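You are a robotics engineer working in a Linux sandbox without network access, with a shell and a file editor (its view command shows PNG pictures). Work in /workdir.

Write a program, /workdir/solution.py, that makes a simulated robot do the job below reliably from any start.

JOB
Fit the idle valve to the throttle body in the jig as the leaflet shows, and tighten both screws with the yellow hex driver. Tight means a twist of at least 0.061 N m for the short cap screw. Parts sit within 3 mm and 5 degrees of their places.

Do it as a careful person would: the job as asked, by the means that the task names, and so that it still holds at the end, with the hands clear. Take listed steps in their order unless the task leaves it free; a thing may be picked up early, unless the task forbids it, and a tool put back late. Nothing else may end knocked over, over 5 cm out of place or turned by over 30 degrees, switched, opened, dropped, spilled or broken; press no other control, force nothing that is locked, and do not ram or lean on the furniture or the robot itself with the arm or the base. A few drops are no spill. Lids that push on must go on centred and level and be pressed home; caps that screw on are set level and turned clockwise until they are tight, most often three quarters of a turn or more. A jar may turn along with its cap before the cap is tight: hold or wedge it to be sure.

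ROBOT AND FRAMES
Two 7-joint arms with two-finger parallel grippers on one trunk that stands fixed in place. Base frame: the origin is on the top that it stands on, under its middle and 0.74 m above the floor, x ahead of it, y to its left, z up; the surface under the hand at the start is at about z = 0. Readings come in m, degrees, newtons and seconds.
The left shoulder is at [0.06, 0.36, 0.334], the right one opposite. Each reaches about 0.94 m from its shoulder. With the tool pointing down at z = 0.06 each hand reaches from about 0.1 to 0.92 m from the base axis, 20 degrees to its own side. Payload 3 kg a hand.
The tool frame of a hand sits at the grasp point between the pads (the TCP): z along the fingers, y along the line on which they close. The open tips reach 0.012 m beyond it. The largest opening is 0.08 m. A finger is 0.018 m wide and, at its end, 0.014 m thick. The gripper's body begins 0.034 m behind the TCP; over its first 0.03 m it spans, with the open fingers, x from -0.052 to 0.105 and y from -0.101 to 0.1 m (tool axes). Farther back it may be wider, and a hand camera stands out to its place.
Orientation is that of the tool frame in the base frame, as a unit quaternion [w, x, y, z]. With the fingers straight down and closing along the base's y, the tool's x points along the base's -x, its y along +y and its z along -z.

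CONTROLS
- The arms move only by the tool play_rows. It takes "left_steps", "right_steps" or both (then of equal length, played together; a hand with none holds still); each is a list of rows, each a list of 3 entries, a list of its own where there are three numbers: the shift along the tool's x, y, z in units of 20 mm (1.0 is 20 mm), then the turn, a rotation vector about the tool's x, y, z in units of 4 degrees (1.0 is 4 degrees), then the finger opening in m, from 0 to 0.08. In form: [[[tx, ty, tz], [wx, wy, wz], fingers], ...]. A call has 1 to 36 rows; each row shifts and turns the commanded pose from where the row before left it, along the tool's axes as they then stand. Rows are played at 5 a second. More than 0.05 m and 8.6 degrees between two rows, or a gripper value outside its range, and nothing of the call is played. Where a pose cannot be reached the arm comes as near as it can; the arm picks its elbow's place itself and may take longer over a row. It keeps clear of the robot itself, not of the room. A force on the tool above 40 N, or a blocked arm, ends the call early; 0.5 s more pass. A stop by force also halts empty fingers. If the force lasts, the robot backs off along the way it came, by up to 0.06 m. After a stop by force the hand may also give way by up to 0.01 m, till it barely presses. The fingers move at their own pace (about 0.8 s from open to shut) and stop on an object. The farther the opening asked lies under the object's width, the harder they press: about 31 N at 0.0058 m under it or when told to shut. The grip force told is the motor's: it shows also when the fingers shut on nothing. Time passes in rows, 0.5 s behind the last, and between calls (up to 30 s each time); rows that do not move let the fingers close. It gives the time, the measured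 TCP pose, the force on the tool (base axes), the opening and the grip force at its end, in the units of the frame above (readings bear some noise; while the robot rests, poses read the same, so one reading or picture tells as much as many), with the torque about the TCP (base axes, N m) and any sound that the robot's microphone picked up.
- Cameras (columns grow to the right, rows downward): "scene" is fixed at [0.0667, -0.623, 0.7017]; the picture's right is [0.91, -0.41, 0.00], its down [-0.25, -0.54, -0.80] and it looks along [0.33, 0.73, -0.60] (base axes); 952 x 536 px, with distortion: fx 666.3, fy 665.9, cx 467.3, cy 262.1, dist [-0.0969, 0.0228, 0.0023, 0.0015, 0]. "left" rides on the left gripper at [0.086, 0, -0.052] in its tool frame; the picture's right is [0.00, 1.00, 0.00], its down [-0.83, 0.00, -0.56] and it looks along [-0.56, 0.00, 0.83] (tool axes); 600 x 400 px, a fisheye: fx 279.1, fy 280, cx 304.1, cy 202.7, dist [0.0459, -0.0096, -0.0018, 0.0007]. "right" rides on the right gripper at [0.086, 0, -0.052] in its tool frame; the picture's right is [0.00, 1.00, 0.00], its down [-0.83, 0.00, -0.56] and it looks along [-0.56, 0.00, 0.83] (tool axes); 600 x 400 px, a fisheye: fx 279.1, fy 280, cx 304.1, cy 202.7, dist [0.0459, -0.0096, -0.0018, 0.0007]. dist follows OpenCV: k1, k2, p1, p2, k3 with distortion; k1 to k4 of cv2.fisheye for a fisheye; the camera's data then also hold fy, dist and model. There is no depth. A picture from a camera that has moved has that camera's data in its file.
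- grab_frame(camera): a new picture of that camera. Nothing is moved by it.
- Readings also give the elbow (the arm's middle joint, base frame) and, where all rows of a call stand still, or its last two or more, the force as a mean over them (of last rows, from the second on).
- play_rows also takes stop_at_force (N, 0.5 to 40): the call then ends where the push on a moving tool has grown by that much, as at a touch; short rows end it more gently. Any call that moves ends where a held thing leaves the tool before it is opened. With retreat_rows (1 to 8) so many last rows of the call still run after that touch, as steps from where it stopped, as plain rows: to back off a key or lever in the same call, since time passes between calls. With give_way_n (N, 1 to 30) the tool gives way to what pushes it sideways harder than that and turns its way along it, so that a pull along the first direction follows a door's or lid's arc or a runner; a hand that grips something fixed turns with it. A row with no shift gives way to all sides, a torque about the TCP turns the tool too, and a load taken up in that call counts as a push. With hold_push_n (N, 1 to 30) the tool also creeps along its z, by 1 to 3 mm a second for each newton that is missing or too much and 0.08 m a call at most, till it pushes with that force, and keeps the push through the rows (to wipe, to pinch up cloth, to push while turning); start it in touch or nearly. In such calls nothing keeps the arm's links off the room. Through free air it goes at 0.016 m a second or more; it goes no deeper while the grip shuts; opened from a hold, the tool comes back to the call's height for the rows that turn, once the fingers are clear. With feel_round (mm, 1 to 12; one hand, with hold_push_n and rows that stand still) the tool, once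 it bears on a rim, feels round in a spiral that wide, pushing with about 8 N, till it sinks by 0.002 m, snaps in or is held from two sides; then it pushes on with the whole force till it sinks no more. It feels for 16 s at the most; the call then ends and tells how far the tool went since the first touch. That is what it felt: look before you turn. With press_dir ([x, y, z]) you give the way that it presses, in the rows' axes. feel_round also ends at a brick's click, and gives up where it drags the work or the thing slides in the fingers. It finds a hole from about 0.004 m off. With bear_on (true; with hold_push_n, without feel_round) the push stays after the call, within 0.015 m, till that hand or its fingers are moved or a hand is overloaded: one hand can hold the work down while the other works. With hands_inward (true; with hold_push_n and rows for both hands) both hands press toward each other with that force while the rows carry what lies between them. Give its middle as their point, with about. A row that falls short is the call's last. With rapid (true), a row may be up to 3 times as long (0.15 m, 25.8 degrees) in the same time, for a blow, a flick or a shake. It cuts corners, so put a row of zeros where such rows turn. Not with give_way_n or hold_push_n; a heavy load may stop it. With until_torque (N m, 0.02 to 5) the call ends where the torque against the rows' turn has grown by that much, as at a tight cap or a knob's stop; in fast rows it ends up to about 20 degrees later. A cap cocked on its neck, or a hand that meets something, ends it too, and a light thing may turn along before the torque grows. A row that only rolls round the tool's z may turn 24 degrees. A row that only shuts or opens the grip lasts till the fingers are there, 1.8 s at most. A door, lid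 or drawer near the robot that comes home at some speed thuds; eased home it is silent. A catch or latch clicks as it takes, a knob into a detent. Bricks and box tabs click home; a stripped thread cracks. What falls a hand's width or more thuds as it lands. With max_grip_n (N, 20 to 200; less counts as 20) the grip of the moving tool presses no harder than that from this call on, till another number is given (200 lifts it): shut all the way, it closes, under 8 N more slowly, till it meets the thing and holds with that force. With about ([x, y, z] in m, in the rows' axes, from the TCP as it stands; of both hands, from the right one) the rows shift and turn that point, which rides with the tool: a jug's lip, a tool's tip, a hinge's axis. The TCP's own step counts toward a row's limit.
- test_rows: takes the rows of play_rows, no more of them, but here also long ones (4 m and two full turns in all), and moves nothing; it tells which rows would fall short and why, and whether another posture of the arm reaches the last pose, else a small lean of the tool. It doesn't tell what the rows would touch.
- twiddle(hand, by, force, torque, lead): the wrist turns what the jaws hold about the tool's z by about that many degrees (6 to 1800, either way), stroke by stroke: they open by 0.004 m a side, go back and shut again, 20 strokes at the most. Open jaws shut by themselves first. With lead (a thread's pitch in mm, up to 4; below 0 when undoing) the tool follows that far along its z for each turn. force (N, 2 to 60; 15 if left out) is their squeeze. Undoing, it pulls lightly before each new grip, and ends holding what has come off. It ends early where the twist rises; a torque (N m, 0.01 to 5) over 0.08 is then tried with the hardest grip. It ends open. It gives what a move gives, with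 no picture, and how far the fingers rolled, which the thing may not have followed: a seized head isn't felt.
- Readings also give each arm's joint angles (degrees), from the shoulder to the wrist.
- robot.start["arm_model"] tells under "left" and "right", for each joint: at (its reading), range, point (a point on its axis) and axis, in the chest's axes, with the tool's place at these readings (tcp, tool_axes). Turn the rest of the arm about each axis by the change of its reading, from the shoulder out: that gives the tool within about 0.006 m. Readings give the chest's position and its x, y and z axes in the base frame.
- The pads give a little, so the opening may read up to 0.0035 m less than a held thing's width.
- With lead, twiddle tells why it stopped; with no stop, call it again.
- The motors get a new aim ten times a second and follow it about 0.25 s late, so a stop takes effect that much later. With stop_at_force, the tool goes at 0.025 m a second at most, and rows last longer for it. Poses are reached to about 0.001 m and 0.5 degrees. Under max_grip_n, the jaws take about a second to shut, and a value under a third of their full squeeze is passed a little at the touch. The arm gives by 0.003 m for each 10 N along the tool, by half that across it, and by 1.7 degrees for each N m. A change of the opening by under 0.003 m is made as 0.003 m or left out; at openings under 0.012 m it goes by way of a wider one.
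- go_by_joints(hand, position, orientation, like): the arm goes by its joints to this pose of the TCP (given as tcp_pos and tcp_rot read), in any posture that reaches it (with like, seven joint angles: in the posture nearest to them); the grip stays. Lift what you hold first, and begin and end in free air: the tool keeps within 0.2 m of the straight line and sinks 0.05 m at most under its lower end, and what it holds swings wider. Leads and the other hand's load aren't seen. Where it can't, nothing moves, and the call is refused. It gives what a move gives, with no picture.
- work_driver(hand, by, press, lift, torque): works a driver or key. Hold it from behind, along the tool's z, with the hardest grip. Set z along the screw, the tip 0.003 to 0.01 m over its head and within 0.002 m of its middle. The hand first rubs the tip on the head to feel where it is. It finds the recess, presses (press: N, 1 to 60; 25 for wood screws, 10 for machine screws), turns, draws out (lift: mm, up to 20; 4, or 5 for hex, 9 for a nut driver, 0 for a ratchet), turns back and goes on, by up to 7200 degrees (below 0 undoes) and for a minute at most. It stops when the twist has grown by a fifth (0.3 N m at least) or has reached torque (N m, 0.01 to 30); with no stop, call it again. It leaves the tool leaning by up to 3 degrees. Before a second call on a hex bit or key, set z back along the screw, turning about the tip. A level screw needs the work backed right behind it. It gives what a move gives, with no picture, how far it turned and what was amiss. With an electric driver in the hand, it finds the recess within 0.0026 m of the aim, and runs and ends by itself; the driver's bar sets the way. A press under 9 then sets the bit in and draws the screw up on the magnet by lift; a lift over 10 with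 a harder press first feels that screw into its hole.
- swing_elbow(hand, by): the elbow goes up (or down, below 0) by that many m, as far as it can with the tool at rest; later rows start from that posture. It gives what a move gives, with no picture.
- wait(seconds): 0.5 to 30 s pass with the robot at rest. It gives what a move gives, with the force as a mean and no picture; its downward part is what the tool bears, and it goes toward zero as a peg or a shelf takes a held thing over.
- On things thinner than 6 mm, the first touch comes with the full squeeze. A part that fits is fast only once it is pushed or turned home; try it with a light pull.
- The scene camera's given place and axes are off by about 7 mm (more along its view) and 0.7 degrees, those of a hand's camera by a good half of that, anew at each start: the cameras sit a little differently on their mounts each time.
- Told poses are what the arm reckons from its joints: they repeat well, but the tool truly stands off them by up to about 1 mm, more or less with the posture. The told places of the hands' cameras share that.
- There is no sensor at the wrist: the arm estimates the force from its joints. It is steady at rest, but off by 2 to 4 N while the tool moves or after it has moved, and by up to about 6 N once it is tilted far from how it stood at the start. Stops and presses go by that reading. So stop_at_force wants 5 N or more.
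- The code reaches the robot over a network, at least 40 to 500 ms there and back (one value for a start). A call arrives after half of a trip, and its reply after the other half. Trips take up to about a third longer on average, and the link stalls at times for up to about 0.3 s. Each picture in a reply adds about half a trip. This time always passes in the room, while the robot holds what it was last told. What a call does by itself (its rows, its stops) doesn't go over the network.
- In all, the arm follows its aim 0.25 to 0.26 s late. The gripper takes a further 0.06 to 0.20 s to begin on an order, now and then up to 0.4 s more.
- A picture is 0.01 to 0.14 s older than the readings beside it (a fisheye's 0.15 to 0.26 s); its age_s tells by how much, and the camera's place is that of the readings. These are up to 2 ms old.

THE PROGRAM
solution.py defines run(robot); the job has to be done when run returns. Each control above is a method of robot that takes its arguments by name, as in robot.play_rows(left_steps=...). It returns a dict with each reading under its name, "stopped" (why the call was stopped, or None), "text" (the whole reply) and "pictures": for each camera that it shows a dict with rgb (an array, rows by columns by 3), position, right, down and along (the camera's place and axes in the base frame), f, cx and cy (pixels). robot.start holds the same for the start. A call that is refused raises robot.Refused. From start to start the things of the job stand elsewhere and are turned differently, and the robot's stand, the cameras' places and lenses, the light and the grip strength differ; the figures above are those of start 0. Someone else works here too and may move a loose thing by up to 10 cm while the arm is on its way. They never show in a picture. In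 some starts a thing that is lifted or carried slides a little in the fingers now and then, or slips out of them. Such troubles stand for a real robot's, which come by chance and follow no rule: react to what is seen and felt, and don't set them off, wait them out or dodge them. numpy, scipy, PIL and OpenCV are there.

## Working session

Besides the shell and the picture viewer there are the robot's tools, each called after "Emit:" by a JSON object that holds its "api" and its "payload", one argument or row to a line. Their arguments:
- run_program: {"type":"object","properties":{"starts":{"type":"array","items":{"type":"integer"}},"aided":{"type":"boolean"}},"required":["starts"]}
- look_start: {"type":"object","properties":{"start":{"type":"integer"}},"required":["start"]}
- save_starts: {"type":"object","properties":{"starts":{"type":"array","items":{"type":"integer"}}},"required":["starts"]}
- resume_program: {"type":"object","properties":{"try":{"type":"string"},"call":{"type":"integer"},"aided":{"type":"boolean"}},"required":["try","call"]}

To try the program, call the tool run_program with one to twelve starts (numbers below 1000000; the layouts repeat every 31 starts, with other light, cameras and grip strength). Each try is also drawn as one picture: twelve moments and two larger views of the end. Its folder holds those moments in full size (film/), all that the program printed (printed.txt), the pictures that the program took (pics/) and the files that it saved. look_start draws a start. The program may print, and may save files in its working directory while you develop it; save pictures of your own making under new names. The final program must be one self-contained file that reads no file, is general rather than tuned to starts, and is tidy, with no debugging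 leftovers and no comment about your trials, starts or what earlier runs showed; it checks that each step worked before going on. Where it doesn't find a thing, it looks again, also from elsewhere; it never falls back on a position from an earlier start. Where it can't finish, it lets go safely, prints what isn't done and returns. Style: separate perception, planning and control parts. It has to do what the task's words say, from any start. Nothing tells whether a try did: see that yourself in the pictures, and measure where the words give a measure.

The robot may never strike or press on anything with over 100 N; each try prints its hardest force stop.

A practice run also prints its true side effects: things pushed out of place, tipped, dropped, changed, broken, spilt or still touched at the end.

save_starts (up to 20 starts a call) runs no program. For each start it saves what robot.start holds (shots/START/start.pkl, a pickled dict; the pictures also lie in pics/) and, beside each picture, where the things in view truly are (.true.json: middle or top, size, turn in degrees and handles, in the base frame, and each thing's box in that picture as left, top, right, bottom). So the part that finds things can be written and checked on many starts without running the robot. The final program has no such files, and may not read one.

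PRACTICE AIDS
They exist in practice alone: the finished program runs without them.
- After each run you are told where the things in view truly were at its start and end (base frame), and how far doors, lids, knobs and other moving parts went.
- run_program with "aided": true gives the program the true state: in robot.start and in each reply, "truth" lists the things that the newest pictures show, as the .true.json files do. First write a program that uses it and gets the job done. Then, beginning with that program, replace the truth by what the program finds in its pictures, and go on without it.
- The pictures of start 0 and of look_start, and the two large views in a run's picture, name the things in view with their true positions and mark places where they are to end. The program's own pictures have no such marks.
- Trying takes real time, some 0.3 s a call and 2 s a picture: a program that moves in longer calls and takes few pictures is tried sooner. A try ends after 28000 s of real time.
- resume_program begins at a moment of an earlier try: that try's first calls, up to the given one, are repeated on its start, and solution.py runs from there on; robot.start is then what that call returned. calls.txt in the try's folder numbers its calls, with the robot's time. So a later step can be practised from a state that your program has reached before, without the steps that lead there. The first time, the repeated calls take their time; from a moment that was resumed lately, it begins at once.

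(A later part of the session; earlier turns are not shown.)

```bash
cd /workdir; grep -E "examine|stock|inspect|PRINT|plan |grip 0.0|seated|held |seat \[" runs/030_start39/log.txt | grep -v -E "  (move|feel)" | cut -c1-175 | awk '!/examine/ || $6>0.07' | sed -n '1,14p;34,125p'
```

```text
[c43 t82 r84]    examine plate 0.21 [ 131. -705.    2.] tilt 0 14
[c43 t82 r84]    examine plate 0.21 [ 187. -702.    1.] tilt 0 14
[c43 t82 r85]    examine plate 0.11 [ 304. -741.    2.] tilt 0 14
[c43 t82 r86]    examine plate 0.30 [ 190. -687.    1.] tilt 0 14
[c43 t82 r94]    examine motor 0.18 [ 331. -676.   15.] tilt 97 14
[c43 t82 r95]    examine motor 0.11 [ 142. -716.   14.] tilt 99 14
[c43 t82 r96]    examine motor 0.08 [ 240. -685.   13.] tilt 100 14
[c43 t82 r98]    examine motor 0.50 [-208.  -18.   30.] tilt 0 14
[c43 t82 r111]    examine slide 0.32 [ 321. -678.    7.] tilt 92 14
[c43 t82 r112]    examine slide 0.10 [ 252. -685.    7.] tilt 93 14
[c43 t82 r114]    examine slide 0.77 [ 76. 130.  12.] tilt 1 14
[c43 t82 r124]    examine screw 0.11 [-253. -683.    2.] tilt 87 14
[c43 t82 r125]    examine screw 0.33 [ -38. -163.    4.] tilt 83 14
[c43 t82 r125]    examine screw 0.18 [ 109. -684.    3.] tilt 85 14
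[c91 t201 r226]    examine motor 0.08 [ 200. -715.   13.] tilt 101 10
[c91 t201 r227]    examine motor 0.66 [-208.  -18.   30.] tilt 0 10
[c91 t201 r239]    examine slide 0.19 [ 324. -680.    7.] tilt 91 10
[c91 t201 r240]    examine slide 0.12 [ 137. -696.    8.] tilt 89 10
[c91 t201 r241]    examine slide 0.55 [-46. 145.   7.] tilt 90 10
[c91 t201 r241]    examine slide 0.18 [ 248. -684.    8.] tilt 91 10
[c91 t201 r242]    examine slide 0.09 [ 327. -719.    8.] tilt 89 10
[c91 t201 r246]    examine screw 0.13 [ 226. -677.    3.] tilt 84 10
[c91 t201 r247]    examine screw 0.17 [  95. -712.    3.] tilt 84 10
[c91 t201 r248]    examine screw 0.29 [ -38. -164.    4.] tilt 82 10
[c91 t201 r248]    examine screw 0.09 [-309. -671.    3.] tilt 87 10
[c91 t201 r249]    examine screw 0.11 [  93. -702.    4.] tilt 83 10
[c91 t201 r249]    examine screw 0.13 [-273. -680.    2.] tilt 90 10
[c91 t201 r250]    examine screw 0.11 [  83. -675.    3.] tilt 86 10
[c91 t201 r250] stock [('plate', [477.0, -678.0, 2.0]), ('motor', [152.0, 7.0, 30.0]), ('slide', [314.0, 171.0, 8.0]), ('screw', [322.0, -138.0, 4.0]), ('screw', [455.0, -686.
[c97 t243 r274]    examine slide 0.64 [-46. 145.   9.] tilt 87 2
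[c97 t243 r274]    examine slide 0.66 [-46. 145.   9.] tilt 87 2
[c101 t251 r280] inspect slide [-34.18 148.41   8.16] ax[-54.6 -17.    2.9] x-73 30s
[c101 t251 r281] plan slide None 0s
[c101 t251 r292] PRINT Moving the slide to the open table first.
[c101 t251 r292] plan slide ('right', 'cost 1.0', 'open 38', 'grip', array([  6.2 , -10.87,   6.29]), 'lean 98', 'tilt 6', 'pickcost 1.0') 11s
[c114 t290 r310]   grip 0.0 -> 26.2 43.2
[c116 t294 r313] seat [ 103.03 -441.99    8.52] ax[-17.   54.6   2.9] x-163 cost 1.9 0s
[c128 t317 r331]    examine slide 0.68 [ 100. -431.    8.] tilt 89 2
[c128 t317 r331]    examine slide 0.68 [ 100. -430.    8.] tilt 92 2
[c128 t317 r331] inspect slide [ 103.8  -442.01    7.61] ax[-18.6  54.2   1.5] x-161 6s
[c128 t317 r332] plan slide ('right', 'cost 5.7', 'open 28', 'grip', array([19.68,  0.  , 15.07]), 'lean 70', 'tilt 19', 'pickcost 1.8') 1s
[c136 t336 r341]   grip 0.0 -> 14.2 42.9
[c138 t340 r345] seat [-0. -0. 70.] ax[-0.  -0.  57.3] x135 cost 3.4 0s
[c149 t358 r365] held slide like 0.66 views 2 at [ -0.45   1.4  113.22] ax[-0.8  0.8 57.3] x135 change [ 1.18 -0.55 -0.28  0.25  1.2   0.08] 0.8s
[c162 t383 r382] PRINT Done: fitting the slide.
[c166 t388 r388]    examine motor 0.81 [-209.  -19.   31.] tilt 0 2
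[c166 t388 r389]    examine motor 0.81 [-208.  -19.   31.] tilt 0 2
[c166 t388 r389] inspect motor [-208.51  -18.75    0.96] ax[ 0.2  0.1 57.3] x2 7s
[c166 t388 r398] plan motor ('left', 'cost 2.6', 'open 31', 'grip', array([-26.9 ,   0.  ,  52.44]), 'lean -28', 'tilt 28', 'pickcost 1.7') 9s
[c174 t415 r411]   grip 0.0 -> 17.8 42.8
[c176 t419 r415] seat [-0.  -0.  87.3] ax[-0.  -0.  57.3] x-45 cost 0.6 0s
[c185 t435 r435] held motor like 0.52 views 2 at [ -0.01  -0.23 112.7 ] ax[ 0.2  0.2 57.3] x-45 change [ 0.27 -0.02 -0.41 -0.21  0.03 -0.08] 0.9s
[c199 t462 r457] seated motor like 0.71 at [ 0.08 -0.26 87.47] ax[-0.1  0.  57.3] x-46 0.3s
[c199 t462 r457] PRINT Done: fitting the motor.
[c207 t478 r468] inspect plate None 11s
[c207 t478 r468] PRINT Looking for the plate again.
[c276 t596 r560]    examine plate 0.81 [-70. 200.  16.] tilt 1 21
[c276 t596 r561]    examine plate 0.12 [ 184. -688.    2.] tilt 0 21
[c276 t596 r561]    examine plate 0.08 [ 157. -692.    1.] tilt 1 21
[c276 t596 r570]    examine screw 0.33 [ -38. -164.    4.] tilt 83 21
[c276 t596 r570]    examine screw 0.09 [ 133. -710.    3.] tilt 85 21
[c276 t596 r570]    examine screw 0.09 [ -19. -682.    1.] tilt 91 21
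[c276 t596 r571]    examine screw 0.13 [-332.  -76.    3.] tilt 85 21
[c276 t596 r571]    examine screw 0.13 [-233. -699.    3.] tilt 84 21
[c276 t596 r572]    examine screw 0.12 [-342.   27.    3.] tilt 84 21
[c276 t596 r572]    examine screw 0.08 [-230. -678.    3.] tilt 83 21
[c276 t596 r573]    examine screw 0.11 [ 280. -700.    4.] tilt 84 21
[c276 t596 r573]    examine screw 0.13 [ -59. -686.    3.] tilt 85 21
[c276 t596 r573] stock [('plate', [290.0, 225.0, 16.0]), ('screw', [322.0, -138.0, 4.0]), ('screw', [128.0, -674.0, 4.0]), ('screw', [301.0, -660.0, 4.0]), ('screw', [28.0, -5
[c280 t627 r591]    examine plate 0.23 [-75. 207.   6.] tilt 1 2
[c280 t627 r593]    examine plate 0.14 [-66. 189.  15.] tilt 1 2
[c280 t627 r594]    examine plate 0.77 [-70. 200.  16.] tilt 0 2
[c280 t627 r594] inspect plate [-70.22 199.73  13.78] ax[ 0.3 -0.  57.3] x90 21s
[c280 t627 r594] plan plate ('right', 'cost 2.9', 'open 49', 'grip', array([-4.42,  0.  , 10.96]), 'lean -12', 'tilt 12', 'pickcost 1.2') 1s
[c293 t659 r611]   grip 0.0 -> 34.7 41.6
[c295 t663 r616] seat [ -0.   -0.  105.4] ax[-0.  -0.  57.3] x90 cost 0.8 0s
[c304 t676 r635] held plate like 0.56 views 2 at [  0.01  -0.46 158.91] ax[-0.6 -0.7 57.3] x90 change [-0.19 -0.28  0.   -0.5  -0.43  0.21] 1.1s
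[c318 t710 r663] seated plate like 0.69 at [  0.16   0.79 104.65] ax[ 1.1 -0.2 57.3] x90 0.3s
[c318 t710 r663] PRINT Done: fitting the plate.
[c327 t725 r673]    examine screw 0.40 [ -38. -164.    4.] tilt 81 2
[c327 t725 r673]    examine screw 0.23 [ -61. -152.    4.] tilt 93 2
[c327 t725 r674]    examine screw 0.39 [ -38. -164.    4.] tilt 82 2
[c327 t725 r674] inspect screw [ -42.41 -154.77    2.25] ax[ 21.8 -52.2   9.1] x22 12s
[c327 t725 r675] plan screw None 0s
[c327 t725 r686] PRINT Moving the screw to the open table first.
[c327 t725 r686] plan screw ('left', 'cost 1.8', 'open 30', 'grip', array([-8.75, -9.82, 10.25]), 'lean -63', 'tilt 1', 'pickcost 1.8') 12s
[c342 t766 r706]   grip 0.0 -> 19.5 42.7
[c344 t771 r709] seat [-116.39   41.34    2.95] ax[34.3 45.   9.1] x142 cost 6.6 0s
[c346 t775 r713] STOP go_by_joints stopped (left hand): the held thing left the tool; the commanded pose is now the measured one
[c346 t775 r713] PRINT Setback with the screw: it slipped out of the fingers
[c355 t790 r722]    examine screw 0.09 [-252. -688.    4.] tilt 81 2
[c355 t790 r723]    examine screw 0.09 [-212. -679.    2.] tilt 89 2
[c355 t790 r723]    examine screw 0.10 [-222. -696.    4.] tilt 82 2
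[c355 t790 r723]    examine screw 0.08 [-228. -696.    3.] tilt 85 2
[c355 t790 r723] inspect screw None 7s
[c359 t797 r730]    examine screw 0.15 [ -89. -708.    2.] tilt 89 2
[c359 t797 r730]    examine screw 0.08 [ -32. -676.    3.] tilt 86 2
[c359 t797 r730]    examine screw 0.09 [ -55. -678.    4.] tilt 82 2
[c359 t797 r730] inspect screw None 7s
[c370 t818 r744] inspect screw None 14s
[c370 t818 r744] PRINT Looking for the screw again.
[c440 t938 r833]    examine screw 0.44 [-187.   23.    4.] tilt 83 21
[c440 t938 r833]    examine screw 0.16 [-233. -698.    2.] tilt 87 21
[c440 t938 r834]    examine screw 0.11 [ 117. -681.    3.] tilt 84 21
[c440 t938 r834]    examine screw 0.14 [-227. -676.    3.] tilt 86 21
[c440 t938 r834]    examine screw 0.22 [-296. -709.    4.] tilt 82 21
```

```bash
cd /workdir; wc -l src/*; cat build.sh; ls runs | tail -20
```

```text
   281 src/a_geometry.py
   113 src/b_models.py
   396 src/c_perception.py
   489 src/d_planning.py
   232 src/e_control.py
   621 src/f_job.py
  2132 total
#!/bin/bash
# usage: build.sh [dev]
cd /workdir
python3 - "$@" <<'PY'
import sys
parts=[open(f'src/{n}.py').read().strip('\n') for n in ('a_geometry','b_models','c_perception','d_planning','e_control','f_job')]
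s='\n\n\n'.join(parts)+'\n'
for extra in sys.argv[1:]: s+=open(f'w/{extra}tail.py').read()
open('solution.py','w').write(s); compile(s,'solution.py','exec'); print(len(s.splitlines()),'lines')
PY
025_start1
025_start11
025_start19
025_start2
025_start21
025_start25
025_start26
025_start28
025_start3
025_start30
025_start8
026_start47
027_start1
027_start47
028_start47
029_start47
030_start32
030_start36
030_start39
030_start48
```

```bash
cd /workdir; cat src/a_geometry.py src/b_models.py
```

```text
"""Fit the idle valve to the throttle body in the jig and tighten both screws.

The order is the leaflet's: slide, stepper motor, retaining plate, two screws, hex driver.

Parts of the program: geometry, models, perception, planning, control, and the job itself.
Lengths are in metres (shapes are drawn in millimetres); poses are 4 x 4 matrices.
"""
import contextlib
import copy
import functools
import itertools
from dataclasses import dataclass, replace

import cv2
import numpy as np
from scipy.optimize import least_squares
from scipy.spatial.transform import Rotation

# ======================================================================================
# Geometry
# ======================================================================================

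MM = 0.001
X, Y, Z = np.eye(3)


def unit(vector):
    return vector / np.linalg.norm(vector, axis=-1, keepdims=True)


def heading(degrees):
    """The level unit vector that lies so many degrees to the left of x."""
    return np.array([np.cos(np.radians(degrees)), np.sin(np.radians(degrees)), 0.0])


def grid(xs, ys, zs):
    return np.stack(np.meshgrid(xs, ys, zs, indexing="ij"), -1).reshape(-1, 3).astype(float)


def frame(axes=np.eye(3), at=(0, 0, 0)):
    pose = np.eye(4)
    pose[:3, :3], pose[:3, 3] = axes, at
    return pose


def shift(vector):
    return frame(at=vector)


def raised(pose, height):
    return shift(height * Z) @ pose


def turn(axis, degrees):
    return twist(np.r_[0, 0, 0, np.radians(degrees) * axis])


def twist(change):
    """The pose made of a shift and a rotation vector, six numbers in all."""
    return frame(cv2.Rodrigues(np.asarray(change[3:], float))[0], change[:3])


def difference(start, end):
    """The six numbers for which start @ twist(numbers) is end."""
    step = inverse(start) @ end
    return np.r_[step[:3, 3], Rotation.from_matrix(step[:3, :3]).as_rotvec()]


def inverse(pose):
    return frame(pose[:3, :3].T, -pose[:3, :3].T @ pose[:3, 3])


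def apply(pose, points):
    """Points carried by a pose, or by each of a stack of poses, which may have points of their own."""
    if pose.ndim == 2:
        return points @ pose[:3, :3].T + pose[:3, 3]
    return points @ pose[:, :3, :3].transpose(0, 2, 1) + pose[:, None, :3, 3]


def aligned(axis, at, side=X):
    """A pose with its z along axis and its x as near to side as can be."""
    axis = unit(axis)
    if abs(axis @ unit(side)) > 0.99:
        side = np.roll(axis, 1) * [1, -1, 1]
    across = unit(np.cross(axis, side))
    return frame(np.column_stack([np.cross(across, axis), across, axis]), at)


def apart(one, other):
    """The distance between the origins of two poses."""
    return np.linalg.norm(one[:3, 3] - other[:3, 3])


def angle(one, other):
    """The angle between two directions, in degrees."""
    return np.degrees(np.arccos(np.clip(unit(one) @ unit(other), -1, 1)))


class Solid:
    """A convex prism: an anticlockwise polygon drawn out along z, and then placed."""

    def __init__(self, polygon, low, high, colour=None, pose=np.eye(4)):
        self.polygon, self.low, self.high = np.asarray(polygon, float), low, high
        self.colour, self.pose = colour, pose
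        self.sides = np.roll(self.polygon, -1, 0) - self.polygon
        self.outward = unit(np.column_stack([self.sides[:, 1], -self.sides[:, 0], 0 * self.sides[:, 0]]))
        self.corners = apply(pose, np.vstack([self._level(self.polygon, low), self._level(self.polygon, high)]))
        self.normals = np.vstack([self.outward, -Z, Z]) @ pose[:3, :3].T
        self.offsets = (self.corners @ self.normals.T).max(0)
        self.bounds = self.corners.min(0), self.corners.max(0)

    @staticmethod
    def _level(points, height):
        return np.column_stack([points, np.full(len(points), height)])

    def _rim(self, spacing):
        """Evenly spread points round the polygon, and the side that each lies on."""
        lengths = np.linalg.norm(self.sides, axis=1)
        ends = np.cumsum(lengths)
        count = max(8, int(ends[-1] / spacing))
        runs = (np.arange(count) + 0.5) * ends[-1] / count
        side = np.searchsorted(ends, runs)
        return self.polygon[side] + self.sides[side] * (1 - (ends[side] - runs) / lengths[side])[:, None], side

    def _heights(self, spacing):
        count = int(round((self.high - self.low) / spacing))
        return self.low + (np.arange(count) + 0.5) * (self.high - self.low) / max(count, 1)

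    def edges(self, spacing):
        """Points on the edges, each with its tangent and the normals of the two faces that meet there."""
        rim, side = self._rim(spacing)
        along, same = self._level(unit(self.sides), 0)[side], np.ones((len(rim), 1))
        rows = [(self._level(rim, self.high), along, self.outward[side], same * Z)]
        if self.high - self.low > 0.1 * MM:
            rows.append((self._level(rim, self.low), along, self.outward[side], same * -Z))
        rows += [(self._level(self.polygon, height), np.tile(Z, (len(self.polygon), 1)), self.outward,
                  np.roll(self.outward, 1, 0)) for height in self._heights(spacing)]
        points, *directions = map(np.vstack, zip(*rows))
        return np.stack([apply(self.pose, points)] + [d @ self.pose[:3, :3].T for d in directions], 1)

    def skin(self, spacing):
        """Points on the faces, each with its normal."""
        rim, side = self._rim(spacing)
        middle = self.polygon.mean(0)
        rings = max(1, int(round(np.linalg.norm(rim - middle, axis=1).min() / spacing)))
        cap = np.vstack([(middle + (rim - middle) * ring / (rings + 0.5))[::int(round(rings / ring))]
                         for ring in range(1, rings + 1)])
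        rows = [(self._level(cap, height), np.tile(way, (len(cap), 1)))
                for height, way in ((self.low, -Z), (self.high, Z))]
        rows += [(self._level(rim, height), self.outward[side]) for height in self._heights(spacing)]
        points, normals = map(np.vstack, zip(*rows))
        return np.stack([apply(self.pose, points), normals @ self.pose[:3, :3].T], 1)

    def shell(self, spacing):
        """Points all over the solid, corners and edges included."""
        smooth = len(self.polygon) > 8
        edges = self.edges(spacing)
        edges = edges[(edges[:, 2] * edges[:, 3]).sum(1) < 0.8]
        return np.vstack([self.skin(spacing)[:, 0], edges[:, 0], self.corners[:0 if smooth else None]])

    def distance(self, points):
        """How far points lie outside (below 0: inside); never more than the true distance."""
        return (points @ self.normals.T - self.offsets).max(-1)

    def hides(self, points, eye):
        """Whether the solid stands between the eye and each point."""
        height = points @ self.normals.T - self.offsets + 0.01 * MM
        slope = (eye - points) @ self.normals.T
        crossing = -height / np.where(np.abs(slope) < 1e-12, 1e-12, slope)
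        enters = np.where(slope < 0, crossing, 0).max(1).clip(0)
        leaves = np.where(slope >= 0, crossing, 1).min(1).clip(None, 1)
        return (leaves - enters) * np.linalg.norm(eye - points, axis=1) > 0.01 * MM


def circle(radius, x=0, y=0, corners=32):
    angles = np.arange(corners) * 2 * np.pi / corners
    return np.column_stack([x + radius * np.cos(angles), y + radius * np.sin(angles)]) * MM


def box(xs, ys, zs, colour=None):
    (x0, x1), (y0, y1) = sorted(xs), sorted(ys)
    return Solid(np.array([[x0, y0], [x1, y0], [x1, y1], [x0, y1]]) * MM, zs[0] * MM, zs[1] * MM, colour)


def rod(radius, span, colour=None, at=(0, 0, 0), axis=Z, corners=32):
    """A cylinder that runs over span along an axis through at."""
    return Solid(circle(radius, corners=corners), span[0] * MM, span[1] * MM, colour, aligned(axis, np.array(at) * MM))


def hole(radius, at, colour="hole", axis=Z):
    """The mouth of a hole, drawn as a thin disc on its face."""
    return rod(radius, (-0.02, 0.04), colour, at, axis)


class Thing:
    """Solids that move together. Edge and skin points are spaced by grain."""

    def __init__(self, name, solids, grain=4 * MM):
        self.name, self.solids, self.grain, self.pose = name, solids, grain, np.eye(4)
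        corners = np.vstack([solid.corners for solid in solids])
        self.bounds = corners.min(0), corners.max(0)
        self._samples = {}

    def at(self, pose):
        placed = copy.copy(self)
        placed.pose = pose
        return placed

    @property
    def corners(self):
        return apply(self.pose, np.vstack([solid.corners for solid in self.solids]))

    @property
    def middle(self):
        return apply(self.pose, np.mean(self.bounds, axis=0))

    def _sampled(self, kind, spacing):
        """The samples of one kind from all solids, and the colour of the solid that each is from."""
        if (kind, spacing) not in self._samples:
            parts = [getattr(solid, kind)(spacing) for solid in self.solids]
            colours = np.repeat([solid.colour or "" for solid in self.solids], [len(part) for part in parts])
            self._samples[kind, spacing] = np.concatenate(parts), colours
        return self._samples[kind, spacing]

    def shell(self, spacing):
        return apply(self.pose, self._sampled("shell", spacing)[0])

    def outline(self, eye):
        """Points and tangents, in its own frame, of the edges of its coloured solids that the eye sees."""
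        eye = apply(inverse(self.pose), eye)
        edges, colours = self._sampled("edges", self.grain)
        points, tangents, one, other = edges.transpose(1, 0, 2)
        front = [((eye - points) * normal).sum(1) > 0 for normal in (one, other)]
        crease = front[0] & front[1] & ((one * other).sum(1) < 0.8)
        keep = np.flatnonzero(((front[0] != front[1]) | crease) & (colours != ""))
        keep = keep[~self._hides(points[keep], eye)]
        return points[keep], tangents[keep]

    def patches(self, eye):
        """Points, in its own frame, on the coloured faces that the eye sees well, and their colours."""
        eye = apply(inverse(self.pose), eye)
        skin, colours = self._sampled("skin", self.grain)
        keep = np.flatnonzero(((unit(eye - skin[:, 0]) * skin[:, 1]).sum(1) > 0.45) & (colours != ""))
        keep = keep[~self._hides(skin[keep, 0], eye)]
        return skin[keep, 0], colours[keep]

    def _hides(self, points, eye):
        hidden = np.zeros(len(points), bool)
        slope = np.where(np.abs(eye - points) < 1e-12, 1e-12, eye - points)

        def crossing(bounds, among):
            ends = [(bound - points[among]) / slope[among] for bound in bounds]
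            return among[np.minimum(*ends).max(1).clip(0) < np.maximum(*ends).min(1).clip(None, 1)]

        near = crossing(self.bounds, np.arange(len(points)))
        for solid in self.solids if len(near) else ():
            among = crossing(solid.bounds, near[~hidden[near]])
            hidden[among] = solid.hides(points[among], eye)
        return hidden

    def hides(self, points, eye):
        back = inverse(self.pose)
        return self._hides(apply(back, points), apply(back, eye))

    def distance(self, points, reach):
        """How far points lie from it; distances beyond reach are given as reach."""
        points = apply(inverse(self.pose), points)
        distances = np.full(len(points), float(reach))

        def within(bounds, among):
            for k in (2, 1, 0):
                among = among[(points[among, k] > bounds[0][k] - reach) & (points[among, k] < bounds[1][k] + reach)]
            return among

        near = within(self.bounds, np.arange(len(points)))
        for solid in self.solids if len(near) else ():
            among = within(solid.bounds, near)
            distances[among] = np.minimum(distances[among], solid.distance(points[among]))
        return distances


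# ======================================================================================
# Models: the parts, the fixtures and the hand. Solids with a colour are looked for in
# pictures; those without one are only kept clear of.
# ======================================================================================

def lozenge():
    points = np.vstack([circle(18.5, corners=64), circle(9, 24), circle(9, -24)]).astype(np.float32)
    return cv2.convexHull(points)[:, 0]


# Each part has its origin at its lower end and its z upward, as it stands when fitted.
SLIDE = Thing("slide", [rod(8, (0, 23.8), "brass"), hole(3, (0, 0, 23.8))], 1.5 * MM)
MOTOR = Thing("motor", [rod(1.6, (0, 8.5), "any"), rod(7.6, (8.5, 14.4), "black"), rod(15.4, (14.4, 18.3), "any"),
                        rod(11.4, (18.3, 41.8), "brass"), rod(9.4, (41.8, 60), "black")], 2 * MM)
PLATE = Thing("plate", [Solid(lozenge(), 0, 4 * MM, "black"), hole(11.8, (0, 0, 4), "any"),
                        hole(2.7, (24, 0, 4), "any"), hole(2.7, (-24, 0, 4), "any")], 2 * MM)
SCREW = Thing("screw", [rod(2.45, (0, 15.8), "steel"), rod(4.1, (15.8, 20.8), "any"), hole(2.3, (0, 0, 20.8), "any")], 1.2 * MM)
DRIVER = Thing("driver", [rod(2.1, (0, 66), "black"), rod(8, (66, 78), "any"), rod(12, (78, 85), None, corners=6),
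                          rod(15.5, (85, 147), "brass", corners=6), rod(11, (147, 151.9), None, corners=6),
                          hole(8.5, (0, 0, 152), "black")], 3 * MM)

# How a loose part may rest (degrees by which its axis leans), and the colour that gives it away.
RESTS = {"slide": (0, 90, 180), "motor": (0, 99, 180), "plate": (0,), "screw": (84,), "driver": (90,)}
TELLTALE = {"slide": "brass", "motor": "brass", "plate": "black", "screw": "steel", "driver": "brass"}


@dataclass(frozen=True)
class Neck:
    """A stretch by which a part can be held. Heights are in mm along the part's own z."""
    width: float
    span: tuple
    bare: tuple                         # the pads keep above the first height, and better above the second
    top: float                          # the palm keeps above this height
    spins: range = range(0, 360, 15)    # about its z, which put its y on the line that the pads close on
    leans: range = range(-84, 85, 14)   # of the fingers against its z
    slack: float = 2.8                  # how much less than its width the opening may read


NECKS = {
    "slide": [Neck(16, (0, 23.8), (8, 13), 23.8)],
    "motor": [Neck(18.8, (41.8, 60), (43, 44), 60), Neck(22.8, (18.3, 41.8), (20, 22), 60)],
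    "plate": [Neck(37, (0, 4), (-2.5, -2), 42, range(0, 360, 180), range(-12, 13, 6))],
    "screw": [Neck(8.2, (15.8, 20.8), (6, 11), 20.8)],
    "driver": [Neck(31, (90, 145), (86, 87), 152, slack=7)],
}
WORKING_GRIP = Neck(27, (113, 132), (86, 87), 152, range(0, 360, 60), range(1))

# The fixtures are bolted down in one pattern. Its origin lies on the table, under the valve's bore.
BOSS_TOP, POST_TOP, POST_Y = 101.5, 105.4, 24.1     # mm
PLATE_TOP, STAND_TOP = (POST_TOP + 4) * MM, 50 * MM
STAND = shift(np.array([40, -260, 4]) * MM) @ turn(Z, 90)   # the driver's pose in its stand
JIG = Thing("jig", [
    box((-50.3, 63.7), (-85, 85), (0, 12), "base"),
    *[rod(6.4, (12, 13), "metal", (x, y, 0)) for x in (-41, 56) for y in (-76.2, 76.2)],
    *[rod(5, (13, 18), None, (x, y, 0), corners=8) for x in (-41, 56) for y in (-76.2, 76.2)],
    box((34, 49), (-35, 35), (12, 72), "any"),
    box((27, 34), (-31, 31), (16, 74)),
    rod(24, (-25, 27), None, (0, 0, 46), X, 16), rod(20, (-41, -25), None, (0, 0, 46), X, 16),
    rod(9, (-31, 39), None, (-10, 0, 46), Y, 12), rod(18.5, (39, 47), None, (-10, 0, 46), Y, 16),
    rod(5, (47, 51), None, (-10, 0, 46), Y, 8),
    box((-26, 6), (-44, -30), (34, 58)), box((-40, -26), (-43, -31), (39, 52)),
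    rod(16.1, (62, BOSS_TOP), "metal"), hole(8.2, (0, 0, BOSS_TOP)),
    *[rod(6.6, (50, POST_TOP), "metal", (0, y, 0)) for y in (-POST_Y, POST_Y)],
    *[hole(2.45, (0, y, POST_TOP)) for y in (-POST_Y, POST_Y)],
], 2.5 * MM)
HOLDERS = Thing("holders", [
    box((7, 53), (148, 292), (0, 3), "metal"), box((7, 53), (164.5, 275.5), (3, 21), "metal"),
    hole(8.3, (30, 185, 21)), hole(8.3, (30, 255, 21)),
    box((-94, -46), (152, 248), (0, 3), "metal"),
    box((-90, -50), (181, 186), (3, 14), "metal"), box((-90, -50), (214, 219), (3, 14), "metal"),
    box((-90, -50), (-252, -148), (0, 3), "metal"), box((-90, -50), (-236.5, -163.5), (3, 20), "metal"),
    hole(2.8, (-70, -222, 20)), hole(2.8, (-70, -178, 20)),
    box((20, 60), (-291, -229), (0, 3), "metal"), box((20, 60), (-275, -245), (3, 50), "metal"),
    hole(2.8, (40, -260, 50)),
    *[rod(4.2, (3, 6.5), None, (x, y, 0), corners=8) for x, ys in (
        (30, (156, 284)), (-70, (160, 240, -156, -244)), (40, (-237, -283))) for y in ys],
])

# The leaflet leans back along its x from its lower edge, whose middle is its origin.
LEAFLET = Thing("leaflet", [Solid(np.array(profile) * MM, -half * MM, half * MM, colour, turn(X, 90))
                            for profile, half, colour in (([(0, 0), (3, 0), (152, 265), (149, 265)], 210, "any"),
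                                                          ([(1, 0), (193, 0), (153, 264), (150, 264)], 209, None))], 8 * MM)
TABLE = Thing("table", [box((-1500, 1500), (-1500, 1500), (-300, 0))])
MAST = Thing("mast", [rod(50, (0, 1000), corners=12), box((-90, 85), (-50, 50), (0, 30))])
LOW_AIR = Thing("low air", [box((100, 1000), (-900, 900), (0, 275))])

SIDES = ("left", "right")
CAMERA = aligned(np.array([-0.5627, 0, 0.8266]), (0.086, 0, -0.052), Y)
WIDE_OPEN = 0.08
PAD = np.array([[x, 0, z] for x in (-9, 9) for z in (-7, 12)]) * MM
PALM = Thing("palm", [
    box((-22, 22), (-101, 101), (-60, -34)), box((-32, 32), (-101, 101), (-100, -55)),
    box((-52, -22), (-17, 17), (-85, -42)), box((67, 105), (-15, 15), (-81, -48)),
    box((30, 80), (-10, 10), (-105, -65)), rod(45, (-160, -100), corners=12),
    rod(30, (-147, -103), at=(42, 42, 0), corners=12),
])


@functools.lru_cache(maxsize=None)
def fingers(opening):
    half = max(opening / 2 / MM, 0.01)
    return Thing("fingers", [solid for way in (-1, 1) for solid in (
        box((-9, 9), (way * half, way * (half + 14)), (-7, 12)),
        box((-10.5, 10.5), (way * (half + 4), way * (half + 19)), (-15, -7)),
        box((-10.5, 10.5), (way * (half + 4), way * (half + 26)), (-34, -15)))])


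def limb(start, end, radius):
    """A stretch of an arm, with some room to spare at both ends."""
    length = np.linalg.norm(end - start)
    return Solid(circle(radius / MM, corners=12), -0.7 * radius, length + 0.7 * radius, None, aligned(end - start, start))
```

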